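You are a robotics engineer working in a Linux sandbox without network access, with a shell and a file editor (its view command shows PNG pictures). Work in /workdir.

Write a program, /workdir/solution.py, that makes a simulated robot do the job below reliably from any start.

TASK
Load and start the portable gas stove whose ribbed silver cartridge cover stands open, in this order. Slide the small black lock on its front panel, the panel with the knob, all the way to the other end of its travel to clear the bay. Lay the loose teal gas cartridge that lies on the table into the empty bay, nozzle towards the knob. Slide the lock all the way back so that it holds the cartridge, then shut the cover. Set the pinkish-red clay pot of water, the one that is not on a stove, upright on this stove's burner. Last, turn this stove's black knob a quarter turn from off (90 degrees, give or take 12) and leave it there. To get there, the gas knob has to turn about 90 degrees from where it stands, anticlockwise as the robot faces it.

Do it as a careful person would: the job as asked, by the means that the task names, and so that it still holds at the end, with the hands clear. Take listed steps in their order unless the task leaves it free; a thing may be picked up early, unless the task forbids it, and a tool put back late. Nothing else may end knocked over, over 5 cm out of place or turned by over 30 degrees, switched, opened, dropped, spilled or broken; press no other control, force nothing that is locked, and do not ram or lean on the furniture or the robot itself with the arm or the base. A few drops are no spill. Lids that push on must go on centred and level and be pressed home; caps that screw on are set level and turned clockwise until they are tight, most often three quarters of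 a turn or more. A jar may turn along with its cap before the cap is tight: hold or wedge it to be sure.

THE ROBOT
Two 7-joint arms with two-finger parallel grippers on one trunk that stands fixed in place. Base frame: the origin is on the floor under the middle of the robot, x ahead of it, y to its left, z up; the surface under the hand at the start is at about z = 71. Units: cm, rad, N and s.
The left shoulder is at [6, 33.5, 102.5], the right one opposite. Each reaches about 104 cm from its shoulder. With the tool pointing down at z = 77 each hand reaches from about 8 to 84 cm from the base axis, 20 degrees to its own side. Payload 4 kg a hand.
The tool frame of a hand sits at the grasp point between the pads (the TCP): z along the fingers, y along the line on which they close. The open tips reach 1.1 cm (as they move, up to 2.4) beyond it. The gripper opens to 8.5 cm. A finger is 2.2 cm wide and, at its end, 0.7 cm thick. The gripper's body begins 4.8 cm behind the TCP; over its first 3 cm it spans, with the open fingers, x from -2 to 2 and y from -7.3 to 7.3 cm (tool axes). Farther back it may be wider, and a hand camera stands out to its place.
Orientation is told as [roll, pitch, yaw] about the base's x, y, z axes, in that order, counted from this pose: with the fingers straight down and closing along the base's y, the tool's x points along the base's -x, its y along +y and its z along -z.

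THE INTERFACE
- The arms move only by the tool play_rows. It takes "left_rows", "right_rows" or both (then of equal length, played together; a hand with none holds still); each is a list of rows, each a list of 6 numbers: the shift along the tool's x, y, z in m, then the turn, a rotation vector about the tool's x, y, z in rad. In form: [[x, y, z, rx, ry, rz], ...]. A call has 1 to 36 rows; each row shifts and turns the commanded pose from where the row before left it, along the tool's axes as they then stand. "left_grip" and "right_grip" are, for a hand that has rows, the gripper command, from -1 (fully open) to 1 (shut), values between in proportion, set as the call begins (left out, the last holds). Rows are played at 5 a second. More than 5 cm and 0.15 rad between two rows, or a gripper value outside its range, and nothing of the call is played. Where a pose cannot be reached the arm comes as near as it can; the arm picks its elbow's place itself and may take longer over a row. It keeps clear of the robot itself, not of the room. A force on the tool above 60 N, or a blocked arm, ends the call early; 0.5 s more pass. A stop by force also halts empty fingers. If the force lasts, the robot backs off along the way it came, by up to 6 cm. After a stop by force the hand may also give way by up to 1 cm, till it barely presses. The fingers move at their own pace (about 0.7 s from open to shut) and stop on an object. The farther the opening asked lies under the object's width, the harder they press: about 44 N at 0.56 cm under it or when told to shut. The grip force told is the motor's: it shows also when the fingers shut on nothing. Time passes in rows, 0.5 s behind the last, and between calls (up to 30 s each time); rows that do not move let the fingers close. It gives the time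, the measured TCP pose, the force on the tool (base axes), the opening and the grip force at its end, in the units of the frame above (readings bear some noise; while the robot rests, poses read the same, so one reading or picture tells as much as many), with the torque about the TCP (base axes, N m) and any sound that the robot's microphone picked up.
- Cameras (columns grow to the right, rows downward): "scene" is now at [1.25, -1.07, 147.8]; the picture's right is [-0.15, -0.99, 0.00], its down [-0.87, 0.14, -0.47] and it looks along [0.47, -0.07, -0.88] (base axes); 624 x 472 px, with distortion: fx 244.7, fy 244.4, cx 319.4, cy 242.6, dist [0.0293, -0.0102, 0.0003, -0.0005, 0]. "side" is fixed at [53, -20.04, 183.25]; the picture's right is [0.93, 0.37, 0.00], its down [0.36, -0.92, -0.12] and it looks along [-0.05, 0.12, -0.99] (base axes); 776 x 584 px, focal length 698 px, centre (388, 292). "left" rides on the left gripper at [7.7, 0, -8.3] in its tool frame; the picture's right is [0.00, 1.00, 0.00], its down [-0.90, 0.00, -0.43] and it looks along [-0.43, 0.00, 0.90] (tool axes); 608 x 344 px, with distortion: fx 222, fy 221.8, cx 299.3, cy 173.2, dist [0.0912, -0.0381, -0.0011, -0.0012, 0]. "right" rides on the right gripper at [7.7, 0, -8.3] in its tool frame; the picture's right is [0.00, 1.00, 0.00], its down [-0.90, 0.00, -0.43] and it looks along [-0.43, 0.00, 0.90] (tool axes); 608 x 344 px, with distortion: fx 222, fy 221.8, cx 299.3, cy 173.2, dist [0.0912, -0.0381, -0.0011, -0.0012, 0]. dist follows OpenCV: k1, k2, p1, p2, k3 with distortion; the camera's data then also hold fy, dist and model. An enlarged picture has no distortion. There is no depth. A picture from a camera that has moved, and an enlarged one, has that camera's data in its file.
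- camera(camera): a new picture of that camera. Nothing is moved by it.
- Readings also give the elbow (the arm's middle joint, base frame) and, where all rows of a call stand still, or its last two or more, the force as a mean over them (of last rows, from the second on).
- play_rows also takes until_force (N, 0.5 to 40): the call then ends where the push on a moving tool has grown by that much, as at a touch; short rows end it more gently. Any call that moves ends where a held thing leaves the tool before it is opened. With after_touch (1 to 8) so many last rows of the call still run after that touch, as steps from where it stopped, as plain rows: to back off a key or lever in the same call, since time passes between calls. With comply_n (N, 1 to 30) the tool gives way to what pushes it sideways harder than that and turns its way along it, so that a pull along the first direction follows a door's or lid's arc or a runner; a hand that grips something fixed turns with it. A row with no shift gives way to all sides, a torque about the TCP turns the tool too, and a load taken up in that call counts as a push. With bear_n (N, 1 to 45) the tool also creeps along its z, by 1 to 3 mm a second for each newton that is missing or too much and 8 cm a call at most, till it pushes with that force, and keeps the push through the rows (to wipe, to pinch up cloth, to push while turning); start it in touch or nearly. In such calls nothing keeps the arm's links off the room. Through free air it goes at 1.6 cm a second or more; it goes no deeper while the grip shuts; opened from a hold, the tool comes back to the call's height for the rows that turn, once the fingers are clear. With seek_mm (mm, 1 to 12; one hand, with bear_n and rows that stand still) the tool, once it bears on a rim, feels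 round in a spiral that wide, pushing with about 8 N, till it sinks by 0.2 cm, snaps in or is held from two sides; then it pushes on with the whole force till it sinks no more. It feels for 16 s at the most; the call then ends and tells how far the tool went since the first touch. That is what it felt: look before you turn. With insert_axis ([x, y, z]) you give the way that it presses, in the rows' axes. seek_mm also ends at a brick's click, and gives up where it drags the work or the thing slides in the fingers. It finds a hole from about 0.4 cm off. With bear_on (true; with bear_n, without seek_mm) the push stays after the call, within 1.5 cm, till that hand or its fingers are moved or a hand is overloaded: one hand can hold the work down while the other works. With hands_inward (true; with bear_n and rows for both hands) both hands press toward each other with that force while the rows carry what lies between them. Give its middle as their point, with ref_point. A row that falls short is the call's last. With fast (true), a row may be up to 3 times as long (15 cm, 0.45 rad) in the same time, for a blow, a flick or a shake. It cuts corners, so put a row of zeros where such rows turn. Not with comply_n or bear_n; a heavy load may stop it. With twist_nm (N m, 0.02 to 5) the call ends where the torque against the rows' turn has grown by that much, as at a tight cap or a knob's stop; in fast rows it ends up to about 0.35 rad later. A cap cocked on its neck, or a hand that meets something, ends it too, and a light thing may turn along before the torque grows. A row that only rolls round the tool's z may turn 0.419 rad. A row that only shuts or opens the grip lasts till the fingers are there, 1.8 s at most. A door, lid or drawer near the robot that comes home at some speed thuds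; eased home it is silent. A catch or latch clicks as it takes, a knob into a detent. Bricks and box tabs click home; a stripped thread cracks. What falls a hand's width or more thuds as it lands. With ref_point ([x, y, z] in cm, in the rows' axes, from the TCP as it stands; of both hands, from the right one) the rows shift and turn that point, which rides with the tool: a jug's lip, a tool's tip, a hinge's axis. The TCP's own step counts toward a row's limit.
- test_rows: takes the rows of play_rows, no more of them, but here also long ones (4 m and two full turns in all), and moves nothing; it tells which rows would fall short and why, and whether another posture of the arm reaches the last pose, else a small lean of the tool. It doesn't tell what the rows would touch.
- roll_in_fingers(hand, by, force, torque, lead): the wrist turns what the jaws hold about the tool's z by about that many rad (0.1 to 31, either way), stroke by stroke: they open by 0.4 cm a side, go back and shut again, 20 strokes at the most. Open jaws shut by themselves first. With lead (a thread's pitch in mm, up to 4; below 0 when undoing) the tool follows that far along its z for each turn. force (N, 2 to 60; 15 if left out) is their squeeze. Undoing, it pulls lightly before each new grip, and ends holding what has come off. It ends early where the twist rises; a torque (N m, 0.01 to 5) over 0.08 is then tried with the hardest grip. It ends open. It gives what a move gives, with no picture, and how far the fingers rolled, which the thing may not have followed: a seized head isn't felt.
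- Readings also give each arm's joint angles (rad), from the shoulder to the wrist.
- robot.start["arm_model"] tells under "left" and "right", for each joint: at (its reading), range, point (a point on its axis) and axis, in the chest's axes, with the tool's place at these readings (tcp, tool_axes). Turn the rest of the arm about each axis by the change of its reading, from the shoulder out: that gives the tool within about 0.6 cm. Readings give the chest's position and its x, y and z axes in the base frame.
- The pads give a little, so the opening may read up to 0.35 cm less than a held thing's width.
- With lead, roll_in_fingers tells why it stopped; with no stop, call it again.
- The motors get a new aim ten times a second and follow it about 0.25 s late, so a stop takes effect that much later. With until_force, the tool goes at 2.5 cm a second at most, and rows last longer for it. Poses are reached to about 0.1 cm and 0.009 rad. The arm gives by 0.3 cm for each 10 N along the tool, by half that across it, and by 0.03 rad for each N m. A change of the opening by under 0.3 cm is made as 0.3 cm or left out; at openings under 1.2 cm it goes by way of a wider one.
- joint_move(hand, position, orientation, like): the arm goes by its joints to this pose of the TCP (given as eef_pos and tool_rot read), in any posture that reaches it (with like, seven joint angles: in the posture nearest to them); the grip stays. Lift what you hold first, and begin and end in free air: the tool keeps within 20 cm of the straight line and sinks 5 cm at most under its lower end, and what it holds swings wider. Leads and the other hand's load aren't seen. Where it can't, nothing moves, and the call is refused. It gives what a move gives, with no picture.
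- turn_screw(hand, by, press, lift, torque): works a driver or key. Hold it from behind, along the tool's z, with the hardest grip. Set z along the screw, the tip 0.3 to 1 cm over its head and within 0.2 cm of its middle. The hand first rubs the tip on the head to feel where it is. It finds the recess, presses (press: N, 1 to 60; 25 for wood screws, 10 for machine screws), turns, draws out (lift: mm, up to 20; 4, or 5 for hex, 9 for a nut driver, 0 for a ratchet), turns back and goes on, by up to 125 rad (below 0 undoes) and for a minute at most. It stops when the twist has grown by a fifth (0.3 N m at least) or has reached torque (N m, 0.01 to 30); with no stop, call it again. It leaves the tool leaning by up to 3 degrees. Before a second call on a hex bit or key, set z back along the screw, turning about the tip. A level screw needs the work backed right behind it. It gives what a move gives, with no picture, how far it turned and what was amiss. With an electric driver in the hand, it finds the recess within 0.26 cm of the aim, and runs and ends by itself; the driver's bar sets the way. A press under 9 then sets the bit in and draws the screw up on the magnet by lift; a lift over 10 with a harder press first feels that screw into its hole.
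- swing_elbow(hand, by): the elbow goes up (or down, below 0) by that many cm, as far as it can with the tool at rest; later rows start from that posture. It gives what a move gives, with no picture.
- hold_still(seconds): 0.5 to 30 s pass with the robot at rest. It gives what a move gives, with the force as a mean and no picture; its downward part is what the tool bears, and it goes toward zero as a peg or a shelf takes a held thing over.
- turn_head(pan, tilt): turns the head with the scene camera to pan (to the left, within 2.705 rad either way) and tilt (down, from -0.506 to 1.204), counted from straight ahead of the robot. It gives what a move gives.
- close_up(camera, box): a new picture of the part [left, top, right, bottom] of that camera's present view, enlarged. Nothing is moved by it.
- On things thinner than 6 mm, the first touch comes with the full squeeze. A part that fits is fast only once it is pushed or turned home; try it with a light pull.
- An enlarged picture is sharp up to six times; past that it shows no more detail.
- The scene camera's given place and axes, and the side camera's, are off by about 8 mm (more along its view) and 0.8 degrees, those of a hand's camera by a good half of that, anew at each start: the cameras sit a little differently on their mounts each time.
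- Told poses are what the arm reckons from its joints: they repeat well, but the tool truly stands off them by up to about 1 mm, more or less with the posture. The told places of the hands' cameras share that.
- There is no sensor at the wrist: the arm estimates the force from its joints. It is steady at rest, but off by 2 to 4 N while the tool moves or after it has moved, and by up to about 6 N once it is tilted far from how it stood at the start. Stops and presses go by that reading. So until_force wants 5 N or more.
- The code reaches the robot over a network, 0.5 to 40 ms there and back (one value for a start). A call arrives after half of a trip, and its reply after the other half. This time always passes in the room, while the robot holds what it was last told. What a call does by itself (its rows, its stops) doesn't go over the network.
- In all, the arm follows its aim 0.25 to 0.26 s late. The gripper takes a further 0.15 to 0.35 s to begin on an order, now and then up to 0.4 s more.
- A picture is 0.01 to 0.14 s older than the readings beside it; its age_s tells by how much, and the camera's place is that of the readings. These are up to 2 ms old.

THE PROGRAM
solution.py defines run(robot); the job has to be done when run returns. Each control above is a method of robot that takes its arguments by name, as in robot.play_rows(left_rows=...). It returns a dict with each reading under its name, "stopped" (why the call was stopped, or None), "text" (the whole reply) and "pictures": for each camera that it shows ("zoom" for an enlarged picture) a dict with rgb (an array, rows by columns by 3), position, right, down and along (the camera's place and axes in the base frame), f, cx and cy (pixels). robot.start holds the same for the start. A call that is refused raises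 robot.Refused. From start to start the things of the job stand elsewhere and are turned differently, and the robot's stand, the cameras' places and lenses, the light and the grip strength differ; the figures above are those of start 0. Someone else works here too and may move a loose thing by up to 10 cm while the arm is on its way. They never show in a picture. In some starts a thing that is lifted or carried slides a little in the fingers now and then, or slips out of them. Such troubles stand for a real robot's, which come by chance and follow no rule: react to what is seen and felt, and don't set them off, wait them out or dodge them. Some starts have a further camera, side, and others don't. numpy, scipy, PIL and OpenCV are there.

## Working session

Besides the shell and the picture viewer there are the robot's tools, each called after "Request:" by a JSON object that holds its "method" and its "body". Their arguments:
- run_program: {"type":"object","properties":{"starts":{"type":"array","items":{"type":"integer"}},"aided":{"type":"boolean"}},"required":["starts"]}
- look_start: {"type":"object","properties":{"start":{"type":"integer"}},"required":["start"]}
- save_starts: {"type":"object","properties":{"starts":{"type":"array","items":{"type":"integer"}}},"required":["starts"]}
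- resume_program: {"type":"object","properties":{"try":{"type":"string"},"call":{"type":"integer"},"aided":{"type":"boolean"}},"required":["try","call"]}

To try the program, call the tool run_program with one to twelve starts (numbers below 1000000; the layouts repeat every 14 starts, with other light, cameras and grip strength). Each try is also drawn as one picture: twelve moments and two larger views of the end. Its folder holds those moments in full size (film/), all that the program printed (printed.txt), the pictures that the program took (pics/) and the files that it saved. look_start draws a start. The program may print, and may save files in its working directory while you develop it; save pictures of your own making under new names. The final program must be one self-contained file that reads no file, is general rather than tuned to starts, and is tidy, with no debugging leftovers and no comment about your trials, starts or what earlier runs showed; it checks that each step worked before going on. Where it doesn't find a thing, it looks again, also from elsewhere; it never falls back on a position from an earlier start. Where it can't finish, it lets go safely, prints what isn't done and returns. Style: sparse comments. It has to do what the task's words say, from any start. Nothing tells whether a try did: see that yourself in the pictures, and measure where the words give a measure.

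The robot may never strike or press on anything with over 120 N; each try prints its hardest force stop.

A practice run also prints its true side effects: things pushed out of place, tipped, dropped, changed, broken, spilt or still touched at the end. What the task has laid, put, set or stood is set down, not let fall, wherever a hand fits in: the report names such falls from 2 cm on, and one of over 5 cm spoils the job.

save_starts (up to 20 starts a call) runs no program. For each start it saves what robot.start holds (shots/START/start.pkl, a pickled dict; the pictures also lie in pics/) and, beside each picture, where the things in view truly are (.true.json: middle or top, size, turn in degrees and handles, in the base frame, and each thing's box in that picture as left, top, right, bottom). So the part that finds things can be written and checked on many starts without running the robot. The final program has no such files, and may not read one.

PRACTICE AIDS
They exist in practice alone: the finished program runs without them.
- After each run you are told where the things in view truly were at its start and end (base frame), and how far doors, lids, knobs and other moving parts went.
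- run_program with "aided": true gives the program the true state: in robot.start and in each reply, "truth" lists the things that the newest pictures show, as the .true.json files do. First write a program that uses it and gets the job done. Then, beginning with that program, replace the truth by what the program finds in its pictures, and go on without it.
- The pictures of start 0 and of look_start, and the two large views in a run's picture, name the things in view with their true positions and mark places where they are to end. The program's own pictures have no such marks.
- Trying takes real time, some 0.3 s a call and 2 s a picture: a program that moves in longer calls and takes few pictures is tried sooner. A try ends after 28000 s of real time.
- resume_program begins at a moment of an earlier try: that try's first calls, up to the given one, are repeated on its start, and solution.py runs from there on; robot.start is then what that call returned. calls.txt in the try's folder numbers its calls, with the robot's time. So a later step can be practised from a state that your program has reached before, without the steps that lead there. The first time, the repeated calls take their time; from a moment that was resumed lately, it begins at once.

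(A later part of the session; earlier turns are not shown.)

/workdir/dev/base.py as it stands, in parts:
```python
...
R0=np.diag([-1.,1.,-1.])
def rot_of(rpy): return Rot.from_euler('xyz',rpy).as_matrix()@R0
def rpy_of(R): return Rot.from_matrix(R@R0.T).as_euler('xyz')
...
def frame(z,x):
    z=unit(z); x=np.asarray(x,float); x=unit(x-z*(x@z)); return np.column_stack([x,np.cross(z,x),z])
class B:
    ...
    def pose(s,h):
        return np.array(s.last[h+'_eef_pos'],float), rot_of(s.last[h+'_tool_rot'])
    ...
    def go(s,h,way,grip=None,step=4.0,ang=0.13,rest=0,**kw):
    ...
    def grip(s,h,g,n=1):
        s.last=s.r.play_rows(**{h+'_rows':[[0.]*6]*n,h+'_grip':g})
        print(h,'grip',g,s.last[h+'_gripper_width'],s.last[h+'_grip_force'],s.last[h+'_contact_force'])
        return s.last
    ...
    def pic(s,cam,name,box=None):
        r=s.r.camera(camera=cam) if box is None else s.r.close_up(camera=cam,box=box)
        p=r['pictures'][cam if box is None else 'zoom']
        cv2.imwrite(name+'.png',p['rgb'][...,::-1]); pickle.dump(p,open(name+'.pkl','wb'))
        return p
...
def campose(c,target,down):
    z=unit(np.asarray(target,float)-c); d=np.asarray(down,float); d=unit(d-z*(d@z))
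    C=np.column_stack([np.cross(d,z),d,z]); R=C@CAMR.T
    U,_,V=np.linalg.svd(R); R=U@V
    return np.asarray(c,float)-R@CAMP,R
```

View /tmp/a.png

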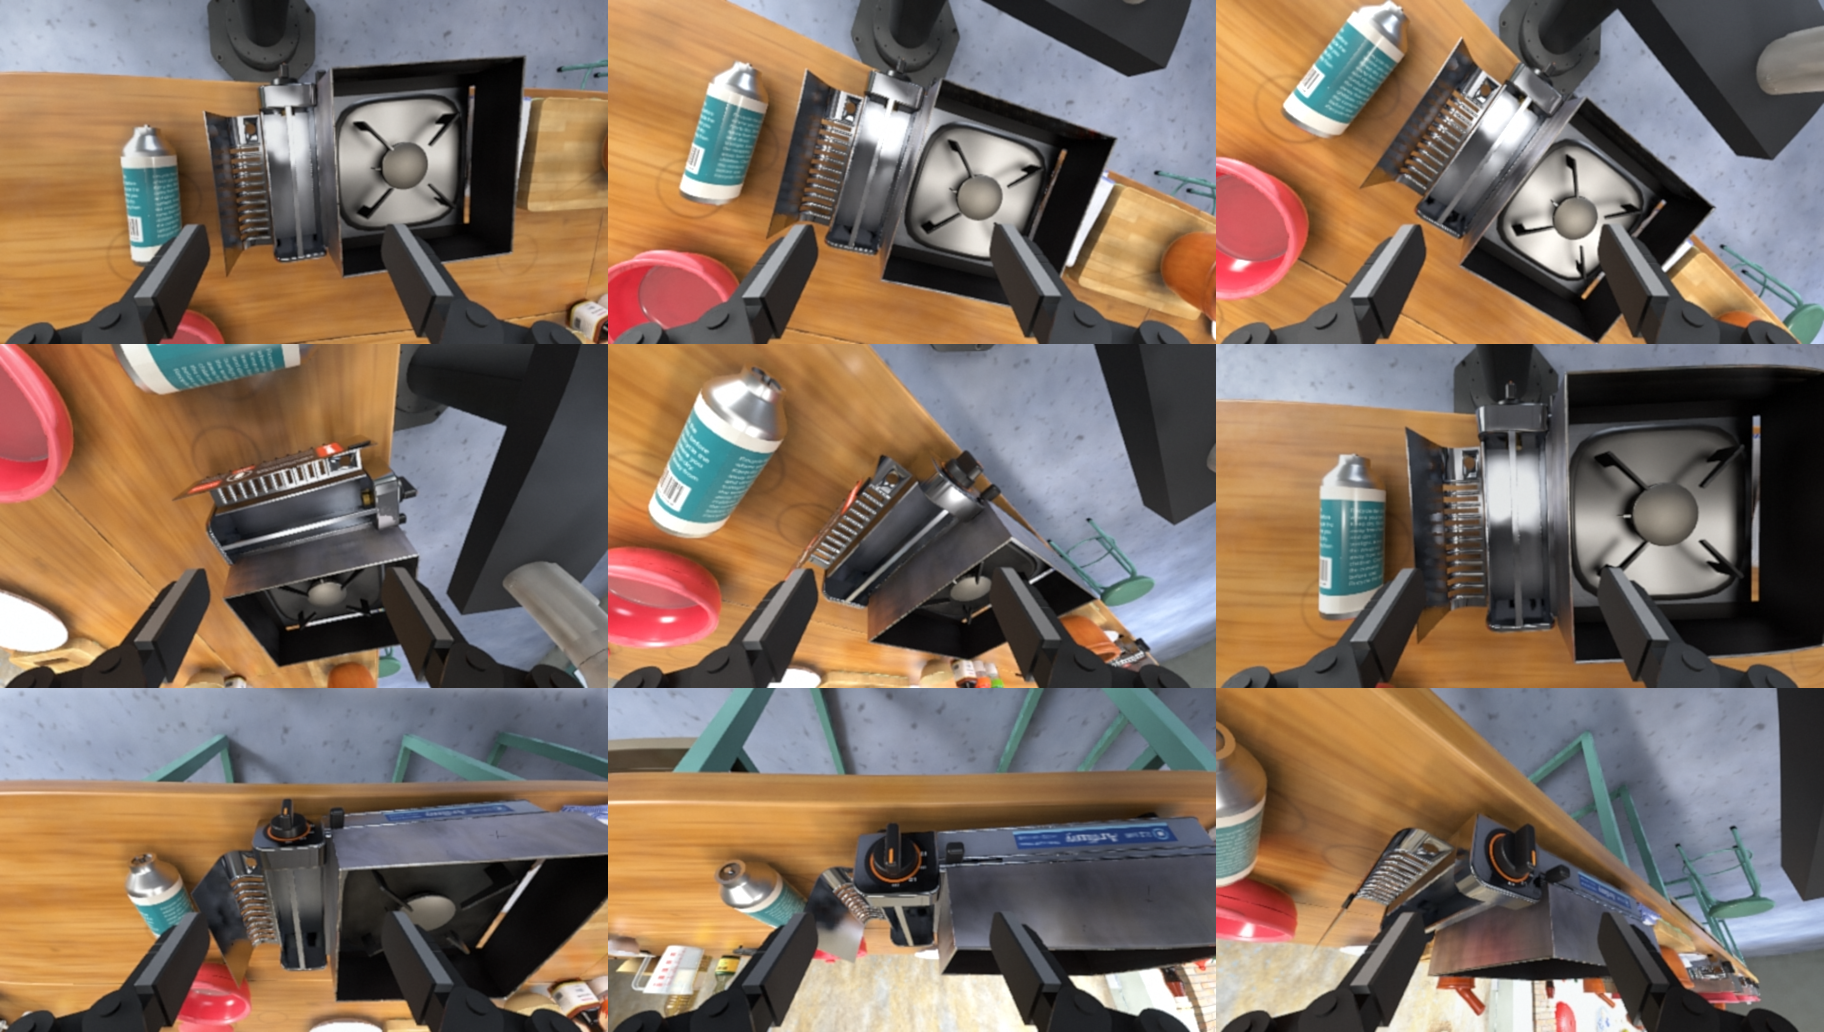

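View /tmp/b.png

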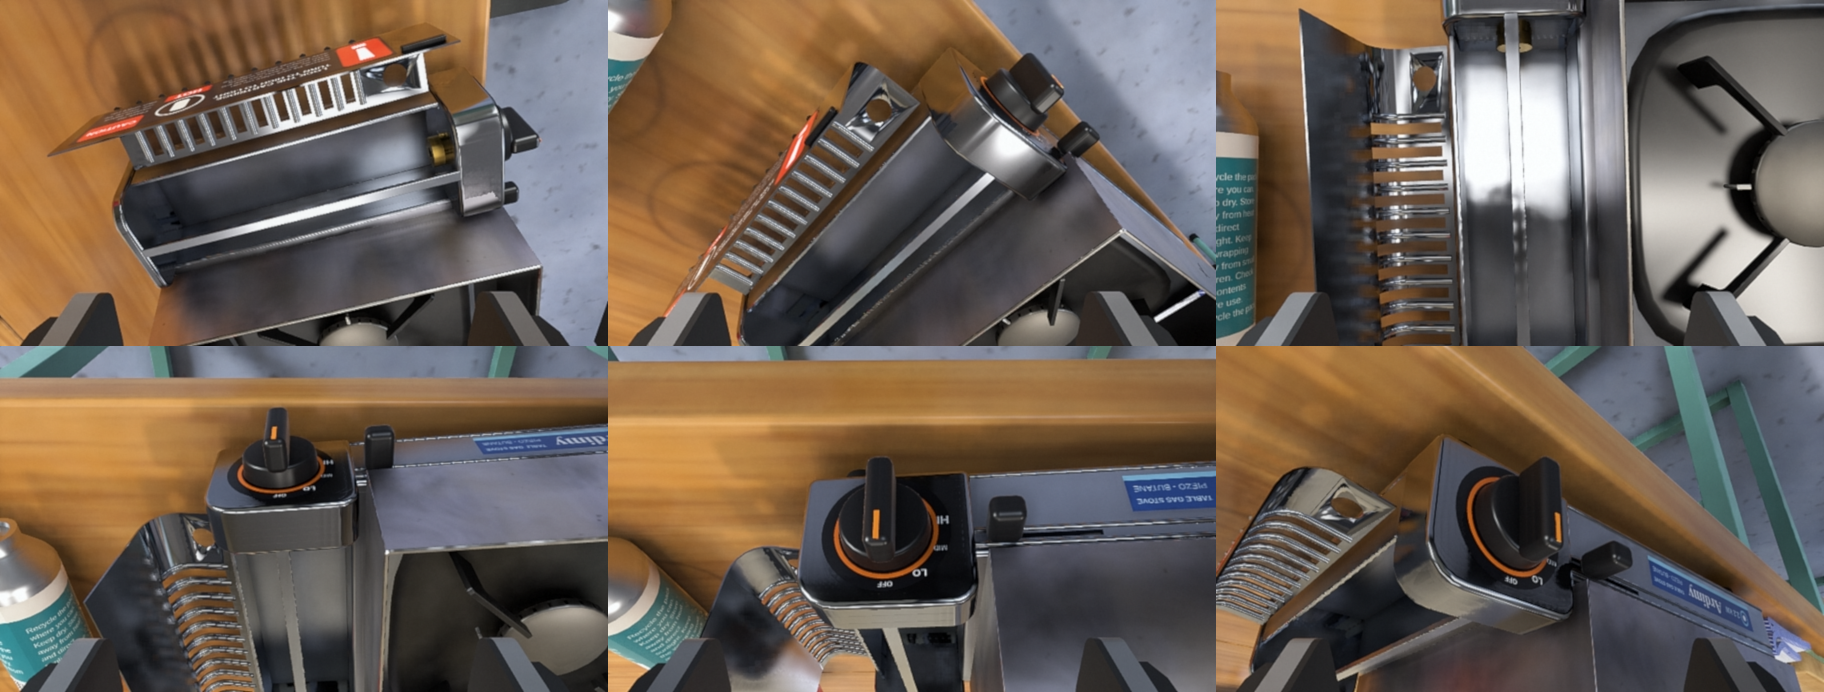

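```bash
cd /workdir; cat > dev/geo.py <<'EOF'
exec(open('/workdir/dev/base.py').read())
from scipy.optimize import least_squares
class View:
    def __init__(s,p):
        s.rgb=p['rgb']; s.c0=np.array(p['position'],float)
        M=np.column_stack([p['right'],p['down'],p['along']]); U,_,V=np.linalg.svd(M); s.R0=U@V
        s.K=np.array([[p['f'],0,p['cx']],[0,p.get('fy',p['f']),p['cy']],[0,0,1.]]); s.d=np.array(p.get('dist',np.zeros(5)),float)
        s.fix(np.zeros(6))
    def fix(s,e):
        s.c=s.c0+s.R0@e[:3]; s.R=s.R0@Rot.from_rotvec(e[3:]).as_matrix()
    def norm(s,uv):
        return cv2.undistortPoints(np.asarray(uv,float).reshape(-1,1,2),s.K,s.d).reshape(-1,2)
    def rays(s,uv):
        n=s.norm(uv); d=np.c_[n,np.ones(len(n))]@s.R.T; return d/np.linalg.norm(d,axis=1)[:,None]
    def proj(s,P):
        q=(np.asarray(P,float).reshape(-1,3)-s.c)@s.R
        x,y=q[:,0]/q[:,2],q[:,1]/q[:,2]; r=x*x+y*y; k1,k2,p1,p2,_=s.d
        g=1+k1*r+k2*r*r
        return np.c_[(x*g+2*p1*x*y+p2*(r+2*x*x))*s.K[0,0]+s.K[0,2],(y*g+p1*(r+2*y*y)+2*p2*x*y)*s.K[1,1]+s.K[1,2]]
    def onz(s,uv,z):
        d=s.rays(uv); return s.c+d*((z-s.c[2])/d[:,2])[:,None]
def load(f): return View(pickle.load(open(f,'rb')))
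def tri(obs):
    A=np.zeros((3,3));b=np.zeros(3)
    for v,uv in obs:
        d=v.rays([uv])[0]; M=np.eye(3)-np.outer(d,d); A+=M;b+=M@v.c
    P=np.linalg.solve(A,b)
    return P,[np.round(v.proj(P)[0]-uv,1) for v,uv in obs]
EOF
cat > /tmp/c.py <<'EOF'
exec(open('/workdir/dev/geo.py').read())
V=[load(f'/workdir/runs/003_start0/{k}{i}.pkl') for i in (0,3,5,6,7,8,9,10,11) for k in 'vz']
print(V[0].K,V[1].K)
sift=cv2.SIFT_create(contrastThreshold=0.008)
F=[]
for v in V:
    g=cv2.cvtColor(v.rgb,cv2.COLOR_RGB2GRAY)
    k,d=sift.detectAndCompute(g,None); F.append((np.array([p.pt for p in k]),d))
print([len(f[0]) for f in F])
M=[]
bf=cv2.BFMatcher()
def res(i,j,a,b):
    da=V[i].rays(a);db=V[j].rays(b);t=V[j].c-V[i].c
    n=np.cross(da,db); e=n@t
    return e/np.sqrt((np.cross(t,da)**2).sum(1)+(np.cross(t,db)**2).sum(1))*222
for i in range(len(V)):
  for j in range(i+1,len(V)):
    if np.linalg.norm(V[i].c-V[j].c)<3: continue
    m=[a for a,b in bf.knnMatch(F[i][1],F[j][1],k=2) if a.distance<0.7*b.distance]
    if not m: continue
    a=F[i][0][[x.queryIdx for x in m]];b=F[j][0][[x.trainIdx for x in m]]
    ok=(abs(res(i,j,a,b))<4)&(np.linalg.norm(a-b,axis=1)>4)
    if ok.sum()>5: M.append((i,j,a[ok],b[ok])); print(i,j,len(m),ok.sum(),end=' | ')
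def f(e):
    for v in V: v.fix(e)
    return np.concatenate([res(*m) for m in M])
r=least_squares(f,np.zeros(6),loss='cauchy',f_scale=0.3,x_scale=[1,1,1,.02,.02,.02])
print(r.x,np.median(abs(f(np.zeros(6)))),np.median(abs(r.fun)),np.sqrt(np.diag(np.linalg.inv(r.jac.T@r.jac)))*.3)
EOF
python3 /tmp/c.py
```

```text
[[222.    0.  299.3]
 [  0.  221.8 173.2]
 [  0.    0.    1. ]] [[456.6   0.  301.8]
 [  0.  456.6 188.8]
 [  0.    0.    1. ]]
[1647, 1148, 1814, 1098, 1782, 1217, 1529, 1156, 1778, 1136, 1284, 1030, 1508, 1186, 1811, 946, 1875, 1156]
0 2 237 207 | 0 3 33 13 | 0 6 39 14 | 0 7 24 6 | 0 8 36 9 | 0 10 132 86 | 0 11 28 10 | 0 12 33 6 | 1 2 35 27 | 1 3 98 67 | 1 6 12 8 | 1 10 33 21 | 1 11 72 32 | 2 6 36 10 | 2 7 23 6 | 2 8 37 8 | 2 10 92 67 | 2 11 38 15 | 2 12 34 7 | 3 7 22 6 | 3 10 35 7 | 3 11 79 42 | 4 6 43 21 | 4 7 27 9 | 4 8 41 8 | 4 10 131 65 | 4 11 36 13 | 5 7 22 9 | 5 10 24 15 | 5 11 78 37 | 6 8 50 12 | 6 9 25 7 | 6 10 31 8 | 7 9 28 14 | 7 11 41 6 | 8 12 42 10 | 8 16 42 18 | 9 16 22 7 | 12 14 34 14 | 12 16 26 6 | 13 14 24 6 | 13 15 20 11 | 14 16 40 9 | 15 17 20 11 | [ 0.14697187 -0.4497933   0.8531446  -0.01173833  0.00123402  0.00294772] 0.5114117467199758 0.20836153000144567 [0.03085439 0.04007475 0.08174837 0.00074281 0.00080971 0.00105053]
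```

```bash
cd /workdir; sed -i "s/s.K=np.array(\[\[p\['f'\],0,p\['cx'\]\],\[0,p.get('fy',p\['f'\]),p\['cy'\]\]/s.K=np.array([[p['f'],0,p['cx']-.5],[0,p.get('fy',p['f']),p['cy']-.5]/" dev/geo.py; grep -n "s.K=" dev/geo.py; cat > /tmp/c2.py <<'EOF'
exec(open('/workdir/dev/geo.py').read())
# check pixel convention: zoom vs. full picture
sift=cv2.SIFT_create(contrastThreshold=0.008,enable_precise_upscale=True);bf=cv2.BFMatcher()
for i in (0,3,7,9,10):
    a=load(f'/workdir/runs/003_start0/v{i}.pkl');b=load(f'/workdir/runs/003_start0/z{i}.pkl')
    ka,da=sift.detectAndCompute(cv2.cvtColor(a.rgb,cv2.COLOR_RGB2GRAY),None);kb,db=sift.detectAndCompute(cv2.cvtColor(b.rgb,cv2.COLOR_RGB2GRAY),None)
    m=[x for x,y in bf.knnMatch(da,db,k=2) if x.distance<.6*y.distance]
    A=np.array([ka[x.queryIdx].pt for x in m]);Bq=np.array([kb[x.trainIdx].pt for x in m])
    e=a.proj(b.c+b.rays(Bq)*30)-A
    print(len(m),np.median(e,0),np.median(abs(e-np.median(e,0)),0),a.c-b.c,np.abs(a.R-b.R).max())
EOF
python3 /tmp/c2.py; cat runs/003_start0/pics/00[1-4]*.json
```

```text
7:        s.K=np.array([[p['f'],0,p['cx']-.5],[0,p.get('fy',p['f']),p['cy']-.5],[0,0,1.]]); s.d=np.array(p.get('dist',np.zeros(5)),float)
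52 [-0.21876017  0.14281315] [0.3659953 0.305331 ] [0.01 0.01 0.03] 0.00022388075553955722
47 [0.10202076 0.22919362] [0.43425884 0.5549158 ] [0. 0. 0.] 5.330058331813603e-05
70 [0.04740415 0.01327413] [0.39666702 0.36728235] [-0.02  0.01 -0.01] 0.0006502199819548027
48 [-0.01838824  0.25706822] [0.29395656 0.28926687] [-0.02  0.01  0.  ] 0.0006249125193857896
49 [-0.02978236  0.3724588 ] [0.45417051 0.30764586] [ 0.01 -0.01 -0.01] 0.00047294200659200414
{"position": [44.93, 0.13, 112.05], "right": [-0.0002, 0.991, 0.1344], "down": [0.9909, -0.0178, 0.1334], "along": [0.1346, 0.1332, -0.982], "f": 222.0, "cx": 299.3, "cy": 173.2, "fy": 221.8, "dist": [0.0912, -0.0381, -0.0011, -0.0012, 0], "model": "radial", "age_s": 0.013}{"position": [44.92, 0.12, 112.02], "right": [-0.0004, 0.9909, 0.1346], "down": [0.9909, -0.0177, 0.1333], "along": [0.1345, 0.1334, -0.9819], "f": 456.6, "cx": 301.8, "cy": 188.8, "age_s": 0.02}
```

```bash
cd /workdir; cat > /tmp/c2.py <<'EOF'
exec(open('/workdir/dev/geo.py').read())
def chk(a,b,name):
    H,W=a.rgb.shape[:2]
    uv=np.stack(np.meshgrid(np.arange(W),np.arange(H)),-1).reshape(-1,2)
    m=b.proj(a.c+a.rays(uv)*30).reshape(H,W,2).astype(np.float32)
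    sc=b.K[0,0]/a.K[0,0]
    gb=cv2.GaussianBlur(cv2.cvtColor(b.rgb,cv2.COLOR_RGB2GRAY).astype(np.float32),(0,0),.6*sc)
    w=cv2.remap(gb,m[...,0],m[...,1],cv2.INTER_LINEAR).astype(np.uint8)
    ok=(m[...,0]>15*sc)&(m[...,0]<b.rgb.shape[1]-15*sc)&(m[...,1]>15*sc)&(m[...,1]<b.rgb.shape[0]-15*sc)
    ga=cv2.cvtColor(a.rgb,cv2.COLOR_RGB2GRAY)
    p=cv2.goodFeaturesToTrack(w,300,.02,6,mask=ok.astype(np.uint8))
    q,st,_=cv2.calcOpticalFlowPyrLK(w,ga,p,None,winSize=(15,15),maxLevel=0)
    p=p[:,0];e=q[:,0]-p
    A=np.c_[p-a.K[:2,2],np.ones(len(p))]
    X=np.linalg.lstsq(A,e,rcond=None)[0]
    print(name,len(p),X.round(4).T.tolist(),np.median(abs(e-A@X),0))
for i in (0,3,7,9,10):
    chk(load(f'/workdir/runs/003_start0/v{i}.pkl'),load(f'/workdir/runs/003_start0/z{i}.pkl'),i)
st=pickle.load(open('/workdir/shots/0/start.pkl','rb'))
chk(View(st['pictures']['scene']),load('/workdir/runs/002_start0/scene_stove.pkl'),'scene')
chk(View(st['pictures']['side']),load('/workdir/runs/002_start0/side_stove.pkl'),'side')
EOF
python3 /tmp/c2.py
```

```text
0 119 [[0.0094, -0.0068, 0.3558], [-0.0034, -0.0266, 1.4638]] [0.50915055 1.85019563]
3 124 [[0.0037, 0.0009, 0.1259], [0.0057, 0.0024, 0.7368]] [0.29890363 0.67737729]
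7 110 [[-0.0001, 0.0006, 0.012], [0.0013, -0.001, 0.0425]] [0.21633655 0.22334241]
9 92 [[-0.0089, -0.0031, -0.4271], [0.0022, 0.0002, -0.2328]] [0.4349291 0.2307809]
10 98 [[-0.0038, -0.0104, 0.055], [-0.0001, -0.0035, -0.3526]] [0.32216719 0.16315171]
scene 52 [[0.0018, -0.0, 0.0989], [0.0024, 0.003, 0.3229]] [0.12248921 0.13401641]
side 107 [[0.0001, 0.0002, 0.0115], [-0.001, 0.001, 0.1266]] [0.11929471 0.16334607]
```

```bash
cd /workdir; cat >> /tmp/c2.py <<'EOF'
a=load('/workdir/runs/003_start0/v0.pkl');b=load('/workdir/runs/003_start0/z0.pkl')
H,W=b.rgb.shape[:2]
uv=np.stack(np.meshgrid(np.arange(W),np.arange(H)),-1).reshape(-1,2)
m=a.proj(b.c+b.rays(uv)*30).reshape(H,W,2).astype(np.float32)
w=cv2.remap(a.rgb,m[...,0],m[...,1],cv2.INTER_CUBIC)
cv2.imwrite('/tmp/a.png',np.vstack([np.hstack([w,b.rgb]),np.hstack([np.dstack([w[...,1],b.rgb[...,1],b.rgb[...,1]]),cv2.absdiff(w,b.rgb)])])[...,::-1])
EOF
python3 /tmp/c2.py >/dev/null
```

```text
(no output)
```

View /tmp/a.png

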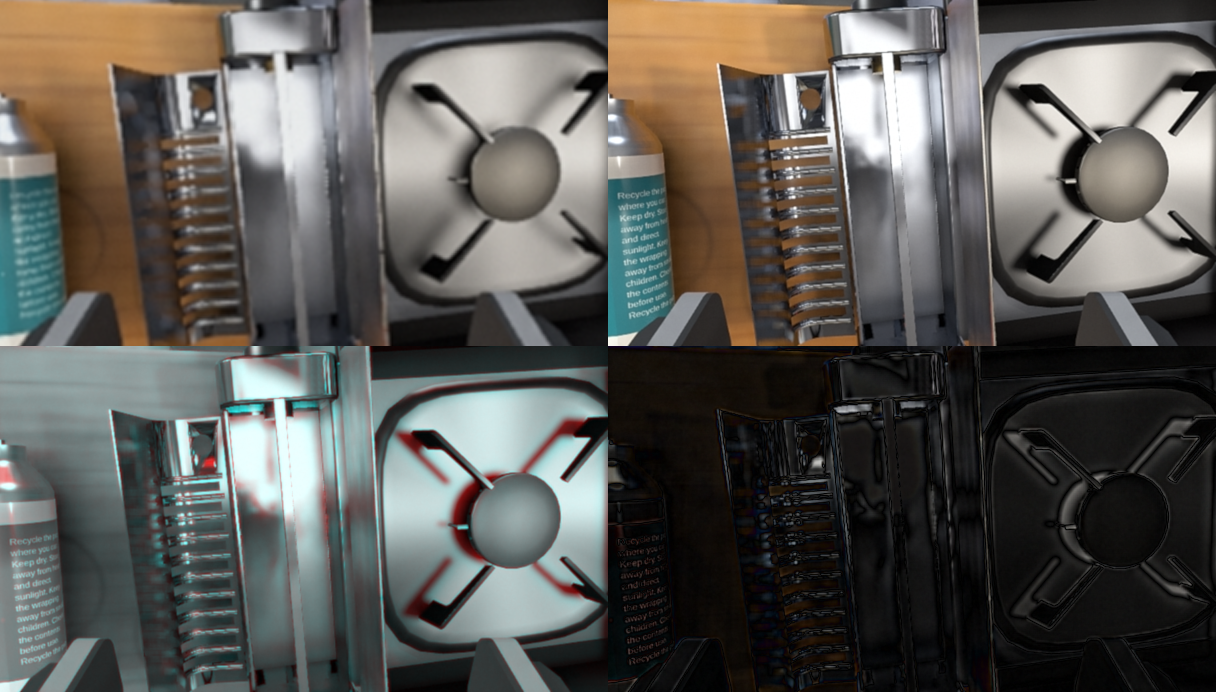

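```bash
cd /workdir; cat > /tmp/c3.py <<'EOF'
exec(open('/workdir/dev/geo.py').read())
V={f'{k}{i}':load(f'/workdir/runs/003_start0/{k}{i}.pkl') for i in (0,3,5,6,7,8,9,10,11) for k in 'vz'}
O={'gNR':dict(v0=(332,69),v3=(328,77),v5=(358,97),v6=(418,211),v7=(404,195),v8=(351,29),v9=(342,181),z6=(540,266),z7=(514,230),z9=(386,204)),
'gNL':dict(v0=(525,56),v3=(508,138),v5=(499,208),v7=(493,256)),
'gFL':dict(v0=(515,256),v3=(449,312),v5=(382,342),v6=(279,322),v7=(360,339)),
'gFR':dict(v0=(343,276),v3=(276,279),v5=(245,266),v6=(225,255),v7=(261,297),v8=(361,318),v9=(336,312)),
'cN':dict(v0=(205,111),v3=(198,70),v5=(246,37),v6=(378,97),v8=(190,84),z6=(461,41),z8=(83,9),z9=(85,247)),
'cF':dict(v0=(227,275),v3=(161,238),v5=(144,189),v6=(174,154),v8=(201,298),z6=(49,155)),
'mark':dict(z9=(275,87),z10=(268,178),z11=(342,181)),
'burner':dict(v0=(404,166),v3=(372,197),v5=(360,219),v8=(451,170),v6=(325,250),v7=(364,243),v9=(431,221)),
}
def f(e):
    for v in V.values(): v.fix(e)
    return np.concatenate([np.ravel(np.array([V[k].proj(tri([(V[k],uv) for k,uv in o.items()])[0])[0]-uv for k,uv in o.items()])) for o in O.values()])
r=least_squares(f,np.zeros(6),loss='soft_l1',f_scale=1,x_scale=[1,1,1,.02,.02,.02])
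print(r.x,np.sqrt(np.diag(np.linalg.inv(r.jac.T@r.jac)))); f(r.x)
ps=np.radians(4.5);S=Rot.from_euler('z',ps).as_matrix()
for n,o in O.items():
    P,e=tri([(V[k],uv) for k,uv in o.items()]); print(n,P.round(2),((P-[48.7,21.2,71])@S).round(2),np.array(e).tolist())
EOF
python3 /tmp/c3.py
```

```text
[ 3.87054089e-01 -7.28611427e-01  2.27358102e+00 -9.13034648e-03
  6.08768018e-04  9.33800045e-03] [0.18084983 0.16337842 0.41425472 0.00449654 0.00581253 0.00523392]
gNR [36.7   7.82 83.63] [-13.02 -12.4   12.63] [[-4.0, 0.4], [2.0, 3.0], [9.0, 0.1], [-0.7, -0.2], [-1.2, -1.8], [-3.0, 0.7], [-2.5, 1.3], [-0.2, -0.5], [-2.3, -0.4], [-0.7, 4.0]]
gNL [34.83 31.83 84.04] [-12.99  11.68  13.04] [[0.1, -1.2], [0.6, 0.2], [0.5, 0.0], [-1.6, -0.1]]
gFL [58.89 30.53 86.6 ] [10.89  8.5  15.6 ] [[-2.6, -1.7], [-13.6, 3.5], [-0.7, 3.3], [3.5, 12.3], [3.0, -9.5]]
gFR [62.15 10.16 83.42] [ 12.54 -12.06  12.42] [[0.1, -0.7], [-2.3, 0.5], [-0.4, -0.6], [-0.5, 0.2], [0.6, -0.2], [-0.1, -0.6], [1.9, 0.5]]
cN [41.02 -6.45 81.38] [ -9.83 -26.96  10.38] [[-1.9, -0.8], [0.4, -0.2], [-0.3, 1.5], [-0.3, 1.2], [0.5, -1.0], [-0.4, -2.7], [2.6, 0.5], [-0.9, 1.2]]
cF [61.9  -4.91 81.32] [ 11.11 -27.07  10.32] [[-0.5, -0.0], [-2.0, 0.4], [0.7, -0.5], [-0.3, 1.0], [2.1, 0.5], [1.9, -1.8]]
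mark [34.38  3.18 77.03] [-15.69 -16.84   6.03] [[-0.2, -1.0], [0.4, -1.2], [-1.4, 1.9]]
burner [48.49 21.7  77.8 ] [-0.17  0.52  6.8 ] [[1.2, -0.9], [0.5, 1.3], [0.1, 0.4], [0.4, 0.5], [1.4, -0.2], [-0.7, -1.2], [-2.2, 0.7]]
```

```bash
cd /workdir; cat > dev/kin.py <<'EOF'
exec(open('/workdir/dev/geo.py').read())
class Kin:
    def __init__(s,start,h):
        m=start['arm_model'][h]; s.q0=np.array(m['at']); s.lim=np.array(m['range']); c=np.array(start['chest position'])
        s.pt=np.array(m['point'])+c; s.ax=np.array(m['axis']); s.ax/=np.linalg.norm(s.ax,axis=1)[:,None]
        s.p0=np.array(m['tcp'])+c; s.R0=np.array(m['tool_axes']).T
    def fk(s,q,all=False):
        R=np.eye(3);t=np.zeros(3);P=[];A=[]
        for i in range(7):
            P.append(R@s.pt[i]+t);A.append(R@s.ax[i])
            r=cv2.Rodrigues(s.ax[i]*(q[i]-s.q0[i]))[0]
            t=t+R@(s.pt[i]-r@s.pt[i]);R=R@r
        p=R@s.p0+t
        return (p,R@s.R0,np.array(P),np.array(A))
    def ik(s,p,R,q,it=60):
        q=np.array(q,float)
        for _ in range(it):
            a,Ra,P,A=s.fk(q)
            e=np.r_[(p-a)/30,cv2.Rodrigues(R@Ra.T)[0].ravel()]
            if np.linalg.norm(e)<1e-3: return q,True
            J=np.vstack([np.cross(A,a-P).T/30,A.T])
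            for _ in range(3):
                d=J.T@np.linalg.solve(J@J.T+1e-3*np.eye(6),e)
                hit=((q<=s.lim[:,0])&(d<0))|((q>=s.lim[:,1])&(d>0))
                if not hit.any(): break
                J[:,hit]=0
            d*=min(1,.4/np.abs(d).max())
            q=np.clip(q+d,s.lim[:,0],s.lim[:,1])
        return q,False
EOF
cat > /tmp/c.py <<'EOF'
exec(open('/workdir/dev/geo.py').read())
V=[load(f'/workdir/runs/003_start0/{k}{i}.pkl') for i in (0,3,5,6,7,8,9,10,11) for k in 'vz']+[load(f'/workdir/runs/002_start0/{n}.pkl') for n in ('r_top','r_topz','r_front','r_frontz')]
sift=cv2.SIFT_create(contrastThreshold=0.004,enable_precise_upscale=True)
F=[]
for v in V:
    g=cv2.cvtColor(v.rgb,cv2.COLOR_RGB2GRAY)
    hsv=cv2.cvtColor(v.rgb,cv2.COLOR_RGB2HSV)
    k,d=sift.detectAndCompute(g,None); F.append((np.array([p.pt for p in k]),d,np.array([p.size for p in k])))
M=[]
bf=cv2.BFMatcher()
def res(i,j,a,b):
    da=V[i].rays(a);db=V[j].rays(b);t=V[j].c-V[i].c
    n=np.cross(da,db); e=n@t
    return e/np.sqrt((np.cross(t,da)**2).sum(1)+(np.cross(t,db)**2).sum(1))*222
for i in range(len(V)):
  for j in range(i+1,len(V)):
    if np.linalg.norm(V[i].c-V[j].c)<3: continue
    m=[a for a,b in bf.knnMatch(F[i][1],F[j][1],k=2) if a.distance<0.7*b.distance and F[i][2][a.queryIdx]<6]
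    if not m: continue
    a=F[i][0][[x.queryIdx for x in m]];b=F[j][0][[x.trainIdx for x in m]]
    ok=(abs(res(i,j,a,b))<4)&(np.linalg.norm(a-b,axis=1)>4)
    if ok.sum()>5: M.append((i,j,a[ok],b[ok]))
def f(e):
    for v in V: v.fix(e)
    return np.concatenate([res(*m) for m in M])
r=least_squares(f,np.zeros(6),loss='cauchy',f_scale=0.2,x_scale=[1,1,1,.02,.02,.02])
print(len(r.fun),r.x,np.median(abs(f(np.zeros(6)))),np.median(abs(r.fun)),np.sqrt(np.diag(np.linalg.inv(r.jac.T@r.jac)))*.3)
EOF
python3 /tmp/c.py
python3 - <<'EOF'
import cv2,pickle,numpy as np
ims=[pickle.load(open(f'/workdir/shots/{s}/start.pkl','rb'))['pictures']['right']['rgb'] for s in range(9)]
cv2.imwrite('/tmp/a.png',np.vstack([np.hstack(ims[i:i+3]) for i in (0,3,6)])[...,::-1])
EOF
```

```text
1706 [ 0.09270436 -0.42574316  0.91182234 -0.00989948  0.00257447  0.00198596] 0.43111467150988303 0.21726491259294828 [0.0211705  0.0313647  0.07758033 0.00055632 0.00071116 0.00092711]
```

View /tmp/a.png

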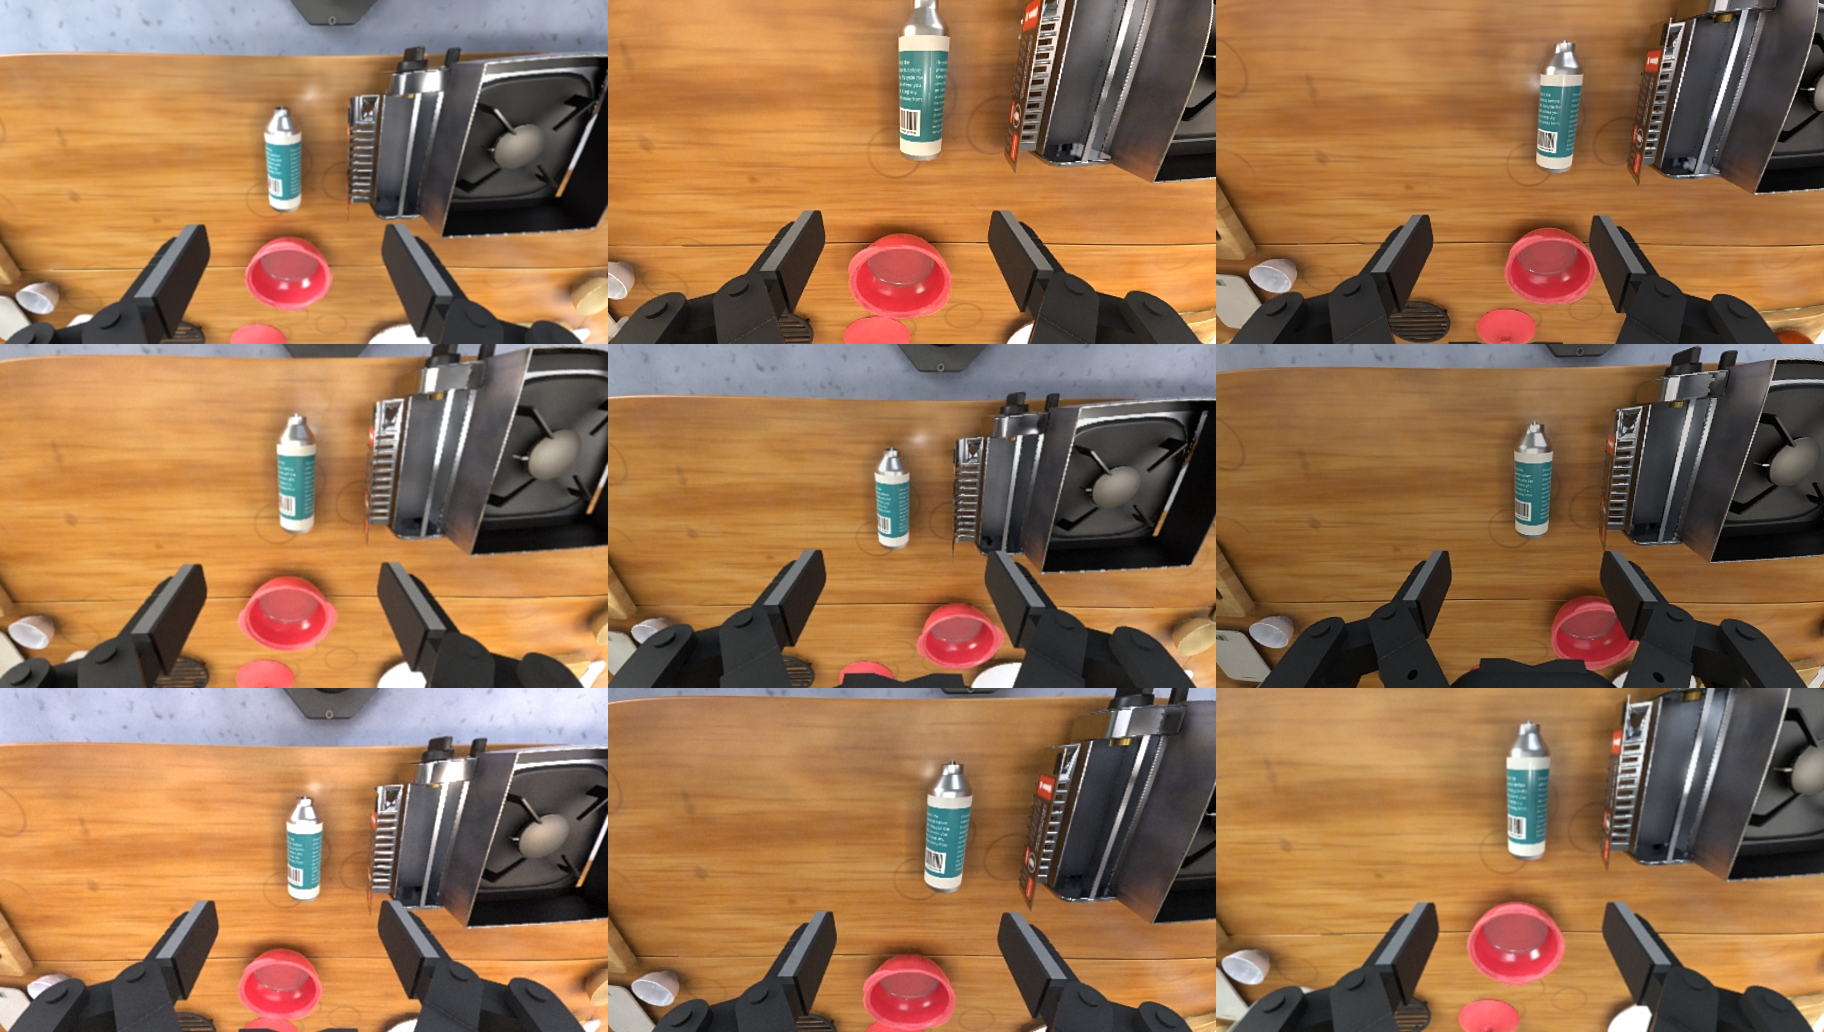

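```bash
cd /workdir; cat > dev/views.py <<'EOF'
VR=[((38,-14,112),(50,-6,76),(1,0,0),None),
    ((36,8,110),(48,12,76),(1,0,0),None),
    ((46,3,106),(48,5,76),(1,0,0),[150,40,450,250]),
    ((56,2,104),(54,4,76),(1,0,0),[200,110,400,230]),
    ((40,4,100),(40,4,76),(1,0,0),[220,120,380,220]),
    ((48,-6,108),(49,10,76),(0,1,0),None),
    ((48,-14,104),(49,6,76),(0,1,0),[150,80,450,250]),
    ((40,-26,92),(42,4,76),(0,1,0),[220,120,380,220]),
    ((58,-26,92),(58,4,76),(0,1,0),[220,120,380,220]),
    ((60,-10,104),(50,8,76),(-.6,.8,0),[150,80,450,250]),
    ((34,-10,106),(48,8,76),(.7,.7,0),[150,80,450,250]),
    ((22,8,106),(44,12,76),(1,0,0),[150,80,450,250]),
    ((16,5,92),(38,5,76),(1,0,0),[220,120,380,220]),
    ((14,0,82),(38,2,76),(1,0,0),[200,100,400,230]),
    ((26,20,104),(44,12,76),(.7,-.7,0),[150,80,450,250]),
    ((38,26,106),(46,12,76),(.2,-1,0),[150,80,450,250]),
    ]
EOF
cat > /tmp/t.py <<'EOF'
exec(open('/workdir/dev/kin.py').read());exec(open('/workdir/dev/views.py').read())
st=pickle.load(open('/workdir/shots/0/start.pkl','rb'));k=Kin(st,'right');q=k.q0
for i,(c,t,d,_) in enumerate(VR):
    p,R=campose(np.array(c,float),t,d)
    q,ok=k.ik(p,R,q)
    print(i,p.round(1),rpy_of(R).round(2),ok,q.round(2),np.linalg.norm(p-31*R[:,2]-k.pt[1]).round(1))
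EOF
python3 /tmp/t.py
```

```text
0 [ 44.6 -12.  103. ] [0.22 0.13 0.03] True [-0.16  0.46 -0.75  1.48  0.05  1.32  2.61] 54.5
1 [ 42.8   9.1 101. ] [0.12 0.11 0.01] True [ 0.46  0.71 -0.65  1.09  0.25  1.42  2.14] 63.1
2 [50.1  3.7 95.5] [0.07 0.38 0.03] True [ 0.38  1.02 -0.63  0.69  0.21  1.76  2.36] 69.3
3 [58.6  2.8 93. ] [0.08 0.51 0.04] False [ 0.45  1.35 -1.28  0.03  0.91  2.04  2.52] 78.1
4 [43.4  4.  89.2] [0.   0.44 0.  ] True [ 0.22  1.25 -1.36  0.99  0.77  1.74  1.92] 64.8
5 [48.3  1.9 99.9] [-0.03 -0.02  1.57] False [ 0.19  1.3  -2.04  1.33  1.47  2.04  3.05] 61.0
6 [48.2 -5.  97.2] [-0.04 -0.18  1.58] False [-0.01  1.45 -2.22  1.58  1.5   2.04  3.05] 53.6
7 [ 40.3 -14.9  89.9] [-0.15 -0.63  1.66] False [-0.31  1.95 -2.65  2.24  1.49  2.04  3.05] 33.5
8 [ 58.  -14.9  89.9] [-0.   -0.64  1.57] False [-0.67  1.93 -2.08  1.75  1.45  1.7   3.05] 53.5
9 [55.1 -2.3 97.3] [-0.1  -0.18  2.23] False [ 0.06  1.47 -2.23  1.87  1.58  2.04  3.05] 61.3
10 [40.1 -3.1 99.4] [ 0.1  -0.2   0.77] True [ 0.04  1.38 -2.24  1.72  1.38  2.01  2.05] 48.3
11 [31.1  8.9 99.3] [ 0.13 -0.18 -0.02] True [ 0.4   1.2  -1.97  1.63  1.39  1.9   1.03] 50.8
12 [26.7  5.  88.4] [ 0.  -0.5  0. ] True [ 0.62  1.23 -1.64  1.97  1.5   1.92  0.59] 41.2
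13 [25.3 -0.2 82.5] [ 0.48 -0.81 -0.36] True [ 0.97  1.3  -1.21  2.42  1.7   2.04 -0.37] 27.4
14 [33.4 15.1 96.9] [ 0.25 -0.12 -0.82] True [ 0.52  1.12 -1.68  1.44  1.42  1.76  0.36] 55.5
15 [40.9 18.5 98. ] [ 0.17 -0.02 -1.38] True [ 0.61  1.15 -1.59  0.98  1.4   1.81  0.17] 65.1
```

```bash
cd /workdir; cat > dev/views.py <<'EOF'
VR=[((38,-14,112),(50,-6,76),(1,0,0),None),
    ((36,8,110),(48,12,76),(1,0,0),None),
    ((44,3,106),(48,5,76),(1,0,0),[150,40,450,250]),
    ((38,4,100),(40,4,76),(1,0,0),[220,120,380,220]),
    ((22,8,106),(44,12,76),(1,0,0),[150,80,450,250]),
    ((16,5,92),(38,5,76),(1,0,0),[220,120,380,220]),
    ((14,4,83),(38,4,76),(1,0,0),[200,100,400,230]),
    ((26,20,104),(44,12,76),(.7,-.7,0),[150,80,450,250]),
    ((38,22,108),(46,10,76),(.2,-1,0),[150,80,450,250]),
    ((54,10,108),(48,6,76),(-.7,-.7,0),[150,80,450,250]),
    ((62,3,104),(52,4,76),(-1,0,0),[150,80,450,250]),
    ((62,-10,104),(50,6,76),(-.6,.8,0),[150,80,450,250]),
    ((50,-14,104),(49,6,76),(0,1,0),[150,80,450,250]),
    ((56,-26,92),(58,4,76),(0,1,0),[220,120,380,220]),
    ((40,-26,92),(42,4,76),(0,1,0),[220,120,380,220]),
    ((34,-10,106),(48,8,76),(.7,.7,0),[150,80,450,250]),
    ]
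EOF
python3 /tmp/t.py
cat > dev/p3.py <<'EOF'
def run(robot):
    b=B(robot)
    b.go('left',[([35,45,112],R0)])
    for i,(c,t,d,box) in enumerate(VR):
        p,R=campose(np.array(c,float),t,d)
        b.go('right',[(p,R)],rest=2)
        b.pic('right',f'v{i}')
        if box: b.pic('right',f'z{i}',box)
    ways=[([40,-15,105],rot_of([0,0,a])) for a in (2,3.5,5,0)]
    b.go('right',ways+[([48,-32,95],R0)],rest=2)
    for g in (-1,-.5,0,.5,1):
        b.grip('right',g,6)
        b.pic('right',f'fing{g}')
    b.pic('side','side_a',[325,150,455,250]);b.pic('side','side_b',[325,210,455,310]);b.pic('side','side_c',[420,200,550,300])
    b.pic('side','side_d',[330,10,600,320])
    b.go('right',[([45,-20,105],R0),([42,0,105],rot_of([0,0,-np.pi/2]))],rest=2)
    p,R=campose(np.array([42,24,112.]),[42,0,110],[0,0,-1])
    b.go('left',[([42,30,112],rot_of([0,0,-np.pi/2])),(p,R)],rest=2)
    for g in (1,0,-.5,-1):
        b.grip('right',g,6)
        b.pic('left',f'shape{g}',[180,60,420,290]); print(b.pose('right'))
EOF
cat dev/base.py dev/views.py dev/p3.py > solution.py
cat > /tmp/t2.py <<'EOF'
exec(open('/workdir/dev/kin.py').read())
st=pickle.load(open('/workdir/shots/0/start.pkl','rb'));k=Kin(st,'left');q=k.q0
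for p,R in [([35,45,112],R0),([42,30,112],rot_of([0,0,-np.pi/2])),campose(np.array([42,24,112.]),[42,0,110],[0,0,-1])]:
    p=np.array(p,float);q,ok=k.ik(p,R,q)
    print(p.round(1),rpy_of(R).round(2),ok,q.round(2),np.linalg.norm(p-31*R[:,2]-k.pt[1]).round(1))
EOF
python3 /tmp/t2.py
```

```text
0 [ 44.6 -12.  103. ] [0.22 0.13 0.03] True [-0.16  0.46 -0.75  1.48  0.05  1.32  2.61] 54.5
1 [ 42.8   9.1 101. ] [0.12 0.11 0.01] True [ 0.46  0.71 -0.65  1.09  0.25  1.42  2.14] 63.1
2 [48.8  3.7 95.8] [0.07 0.31 0.02] True [ 0.36  0.93 -0.64  0.86  0.22  1.64  2.33] 67.1
3 [42.3  4.  89.5] [0.   0.36 0.  ] True [ 0.38  0.92 -0.63  1.13  0.22  1.46  2.23] 62.4
4 [31.1  8.9 99.3] [ 0.13 -0.18 -0.02] True [ 0.67  0.4  -0.59  1.64  0.41  1.01  1.73] 50.8
5 [26.7  5.  88.4] [ 0.  -0.5  0. ] True [ 1.16  0.49 -0.34  1.99  0.92  0.87  0.99] 41.2
6 [25.3  4.  83.2] [ 0.   -0.84  0.  ] True [ 1.56  0.74 -0.16  2.11  1.28  1.01  0.34] 37.8
7 [33.4 15.1 96.9] [ 0.25 -0.12 -0.82] True [ 0.99  0.53 -0.29  1.46  0.42  1.03  0.92] 55.5
8 [40.9 15.2 99.4] [ 0.17  0.05 -1.36] True [ 0.88  0.62 -0.19  1.19  0.22  1.19  0.68] 61.5
9 [49.7  6.3 98.2] [-0.05  0.23 -2.37] True [ 0.68  0.55 -0.03  1.34 -0.06  1.03  0.1 ] 58.4
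10 [55.2  3.3 95. ] [-0.04  0.1   3.14] True [ 0.75  0.72  0.21  1.13 -0.12  1.2  -0.57] 62.8
11 [56.6 -2.8 97.2] [ 0.   -0.18  2.21] True [ 0.6   0.76  0.35  1.   -0.41  1.47 -1.21] 65.1
12 [49.8 -5.  97.2] [ 0.04 -0.18  1.56] True [ 0.77  0.54  0.49  1.43 -0.45  1.23 -1.75] 56.4
13 [ 56.3 -14.9  89.9] [-0.15 -0.63  1.66] True [ 0.15  0.63  0.24  1.72 -0.99  0.99 -0.84] 48.7
14 [ 40.3 -14.9  89.9] [-0.15 -0.63  1.66] True [ 0.14  0.37  0.19  2.24 -1.11  0.81 -0.58] 33.5
15 [40.1 -3.1 99.4] [ 0.1  -0.2   0.77] True [ 0.92  0.27  0.36  1.75 -0.28  0.97 -2.8 ] 48.3
[ 35.  45. 112.] [0. 0. 0.] True [ 1.36 -0.39  1.28  1.65  0.37  1.61  3.05] 51.2
[ 42.  30. 112.] [ 0.    0.   -1.57] False [ 2.47 -1.05  0.79  1.79  0.88  2.04  3.05] 54.3
[ 42.   13.5 107.7] [ 3.14  1.21 -1.57] True [ 2.05 -1.62  1.78  2.13 -0.64  0.72  2.32] 37.5
```

```bash
cd /workdir; cat > dev/p3.py <<'EOF'
def run(robot):
    b=B(robot)
    b.go('left',[([35,45,112],R0)])
    for i,(c,t,d,box) in enumerate(VR):
        p,R=campose(np.array(c,float),t,d)
        b.go('right',[(p,R)],rest=2)
        b.pic('right',f'v{i}')
        if box: b.pic('right',f'z{i}',box)
    ways=[([40,-15,105],rot_of([0,0,a])) for a in (2,3.5,5,0)]
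    b.go('right',ways+[([48,-32,95],R0)],rest=2)
    for g in (-1,-.5,0,.5,1):
        b.grip('right',g,6)
        b.pic('right',f'fing{g}')
    b.pic('side','side_a',[325,150,455,250]);b.pic('side','side_b',[325,210,455,310]);b.pic('side','side_c',[420,200,550,300])
    b.pic('side','side_d',[330,10,600,320])
    R=frame([0,1,0],[.7,0,-.7])
    b.go('right',[([45,-20,110],R0)])
    try:
        b.last=robot.joint_move(hand='right',position=[31,6,118],orientation=list(map(float,rpy_of(R))))
    except robot.Refused as e: print(e)
    for g in (1,0,-.5,-1):
        b.grip('right',g,6)
        b.pic('scene',f'shape{g}',[230,120,400,250]); print(b.pose('right')); pickle.dump(b.pose('right'),open(f'shape{g}_pose.pkl','wb'))
EOF
cat dev/base.py dev/views.py dev/p3.py > solution.py
```

```text
(no output)
```

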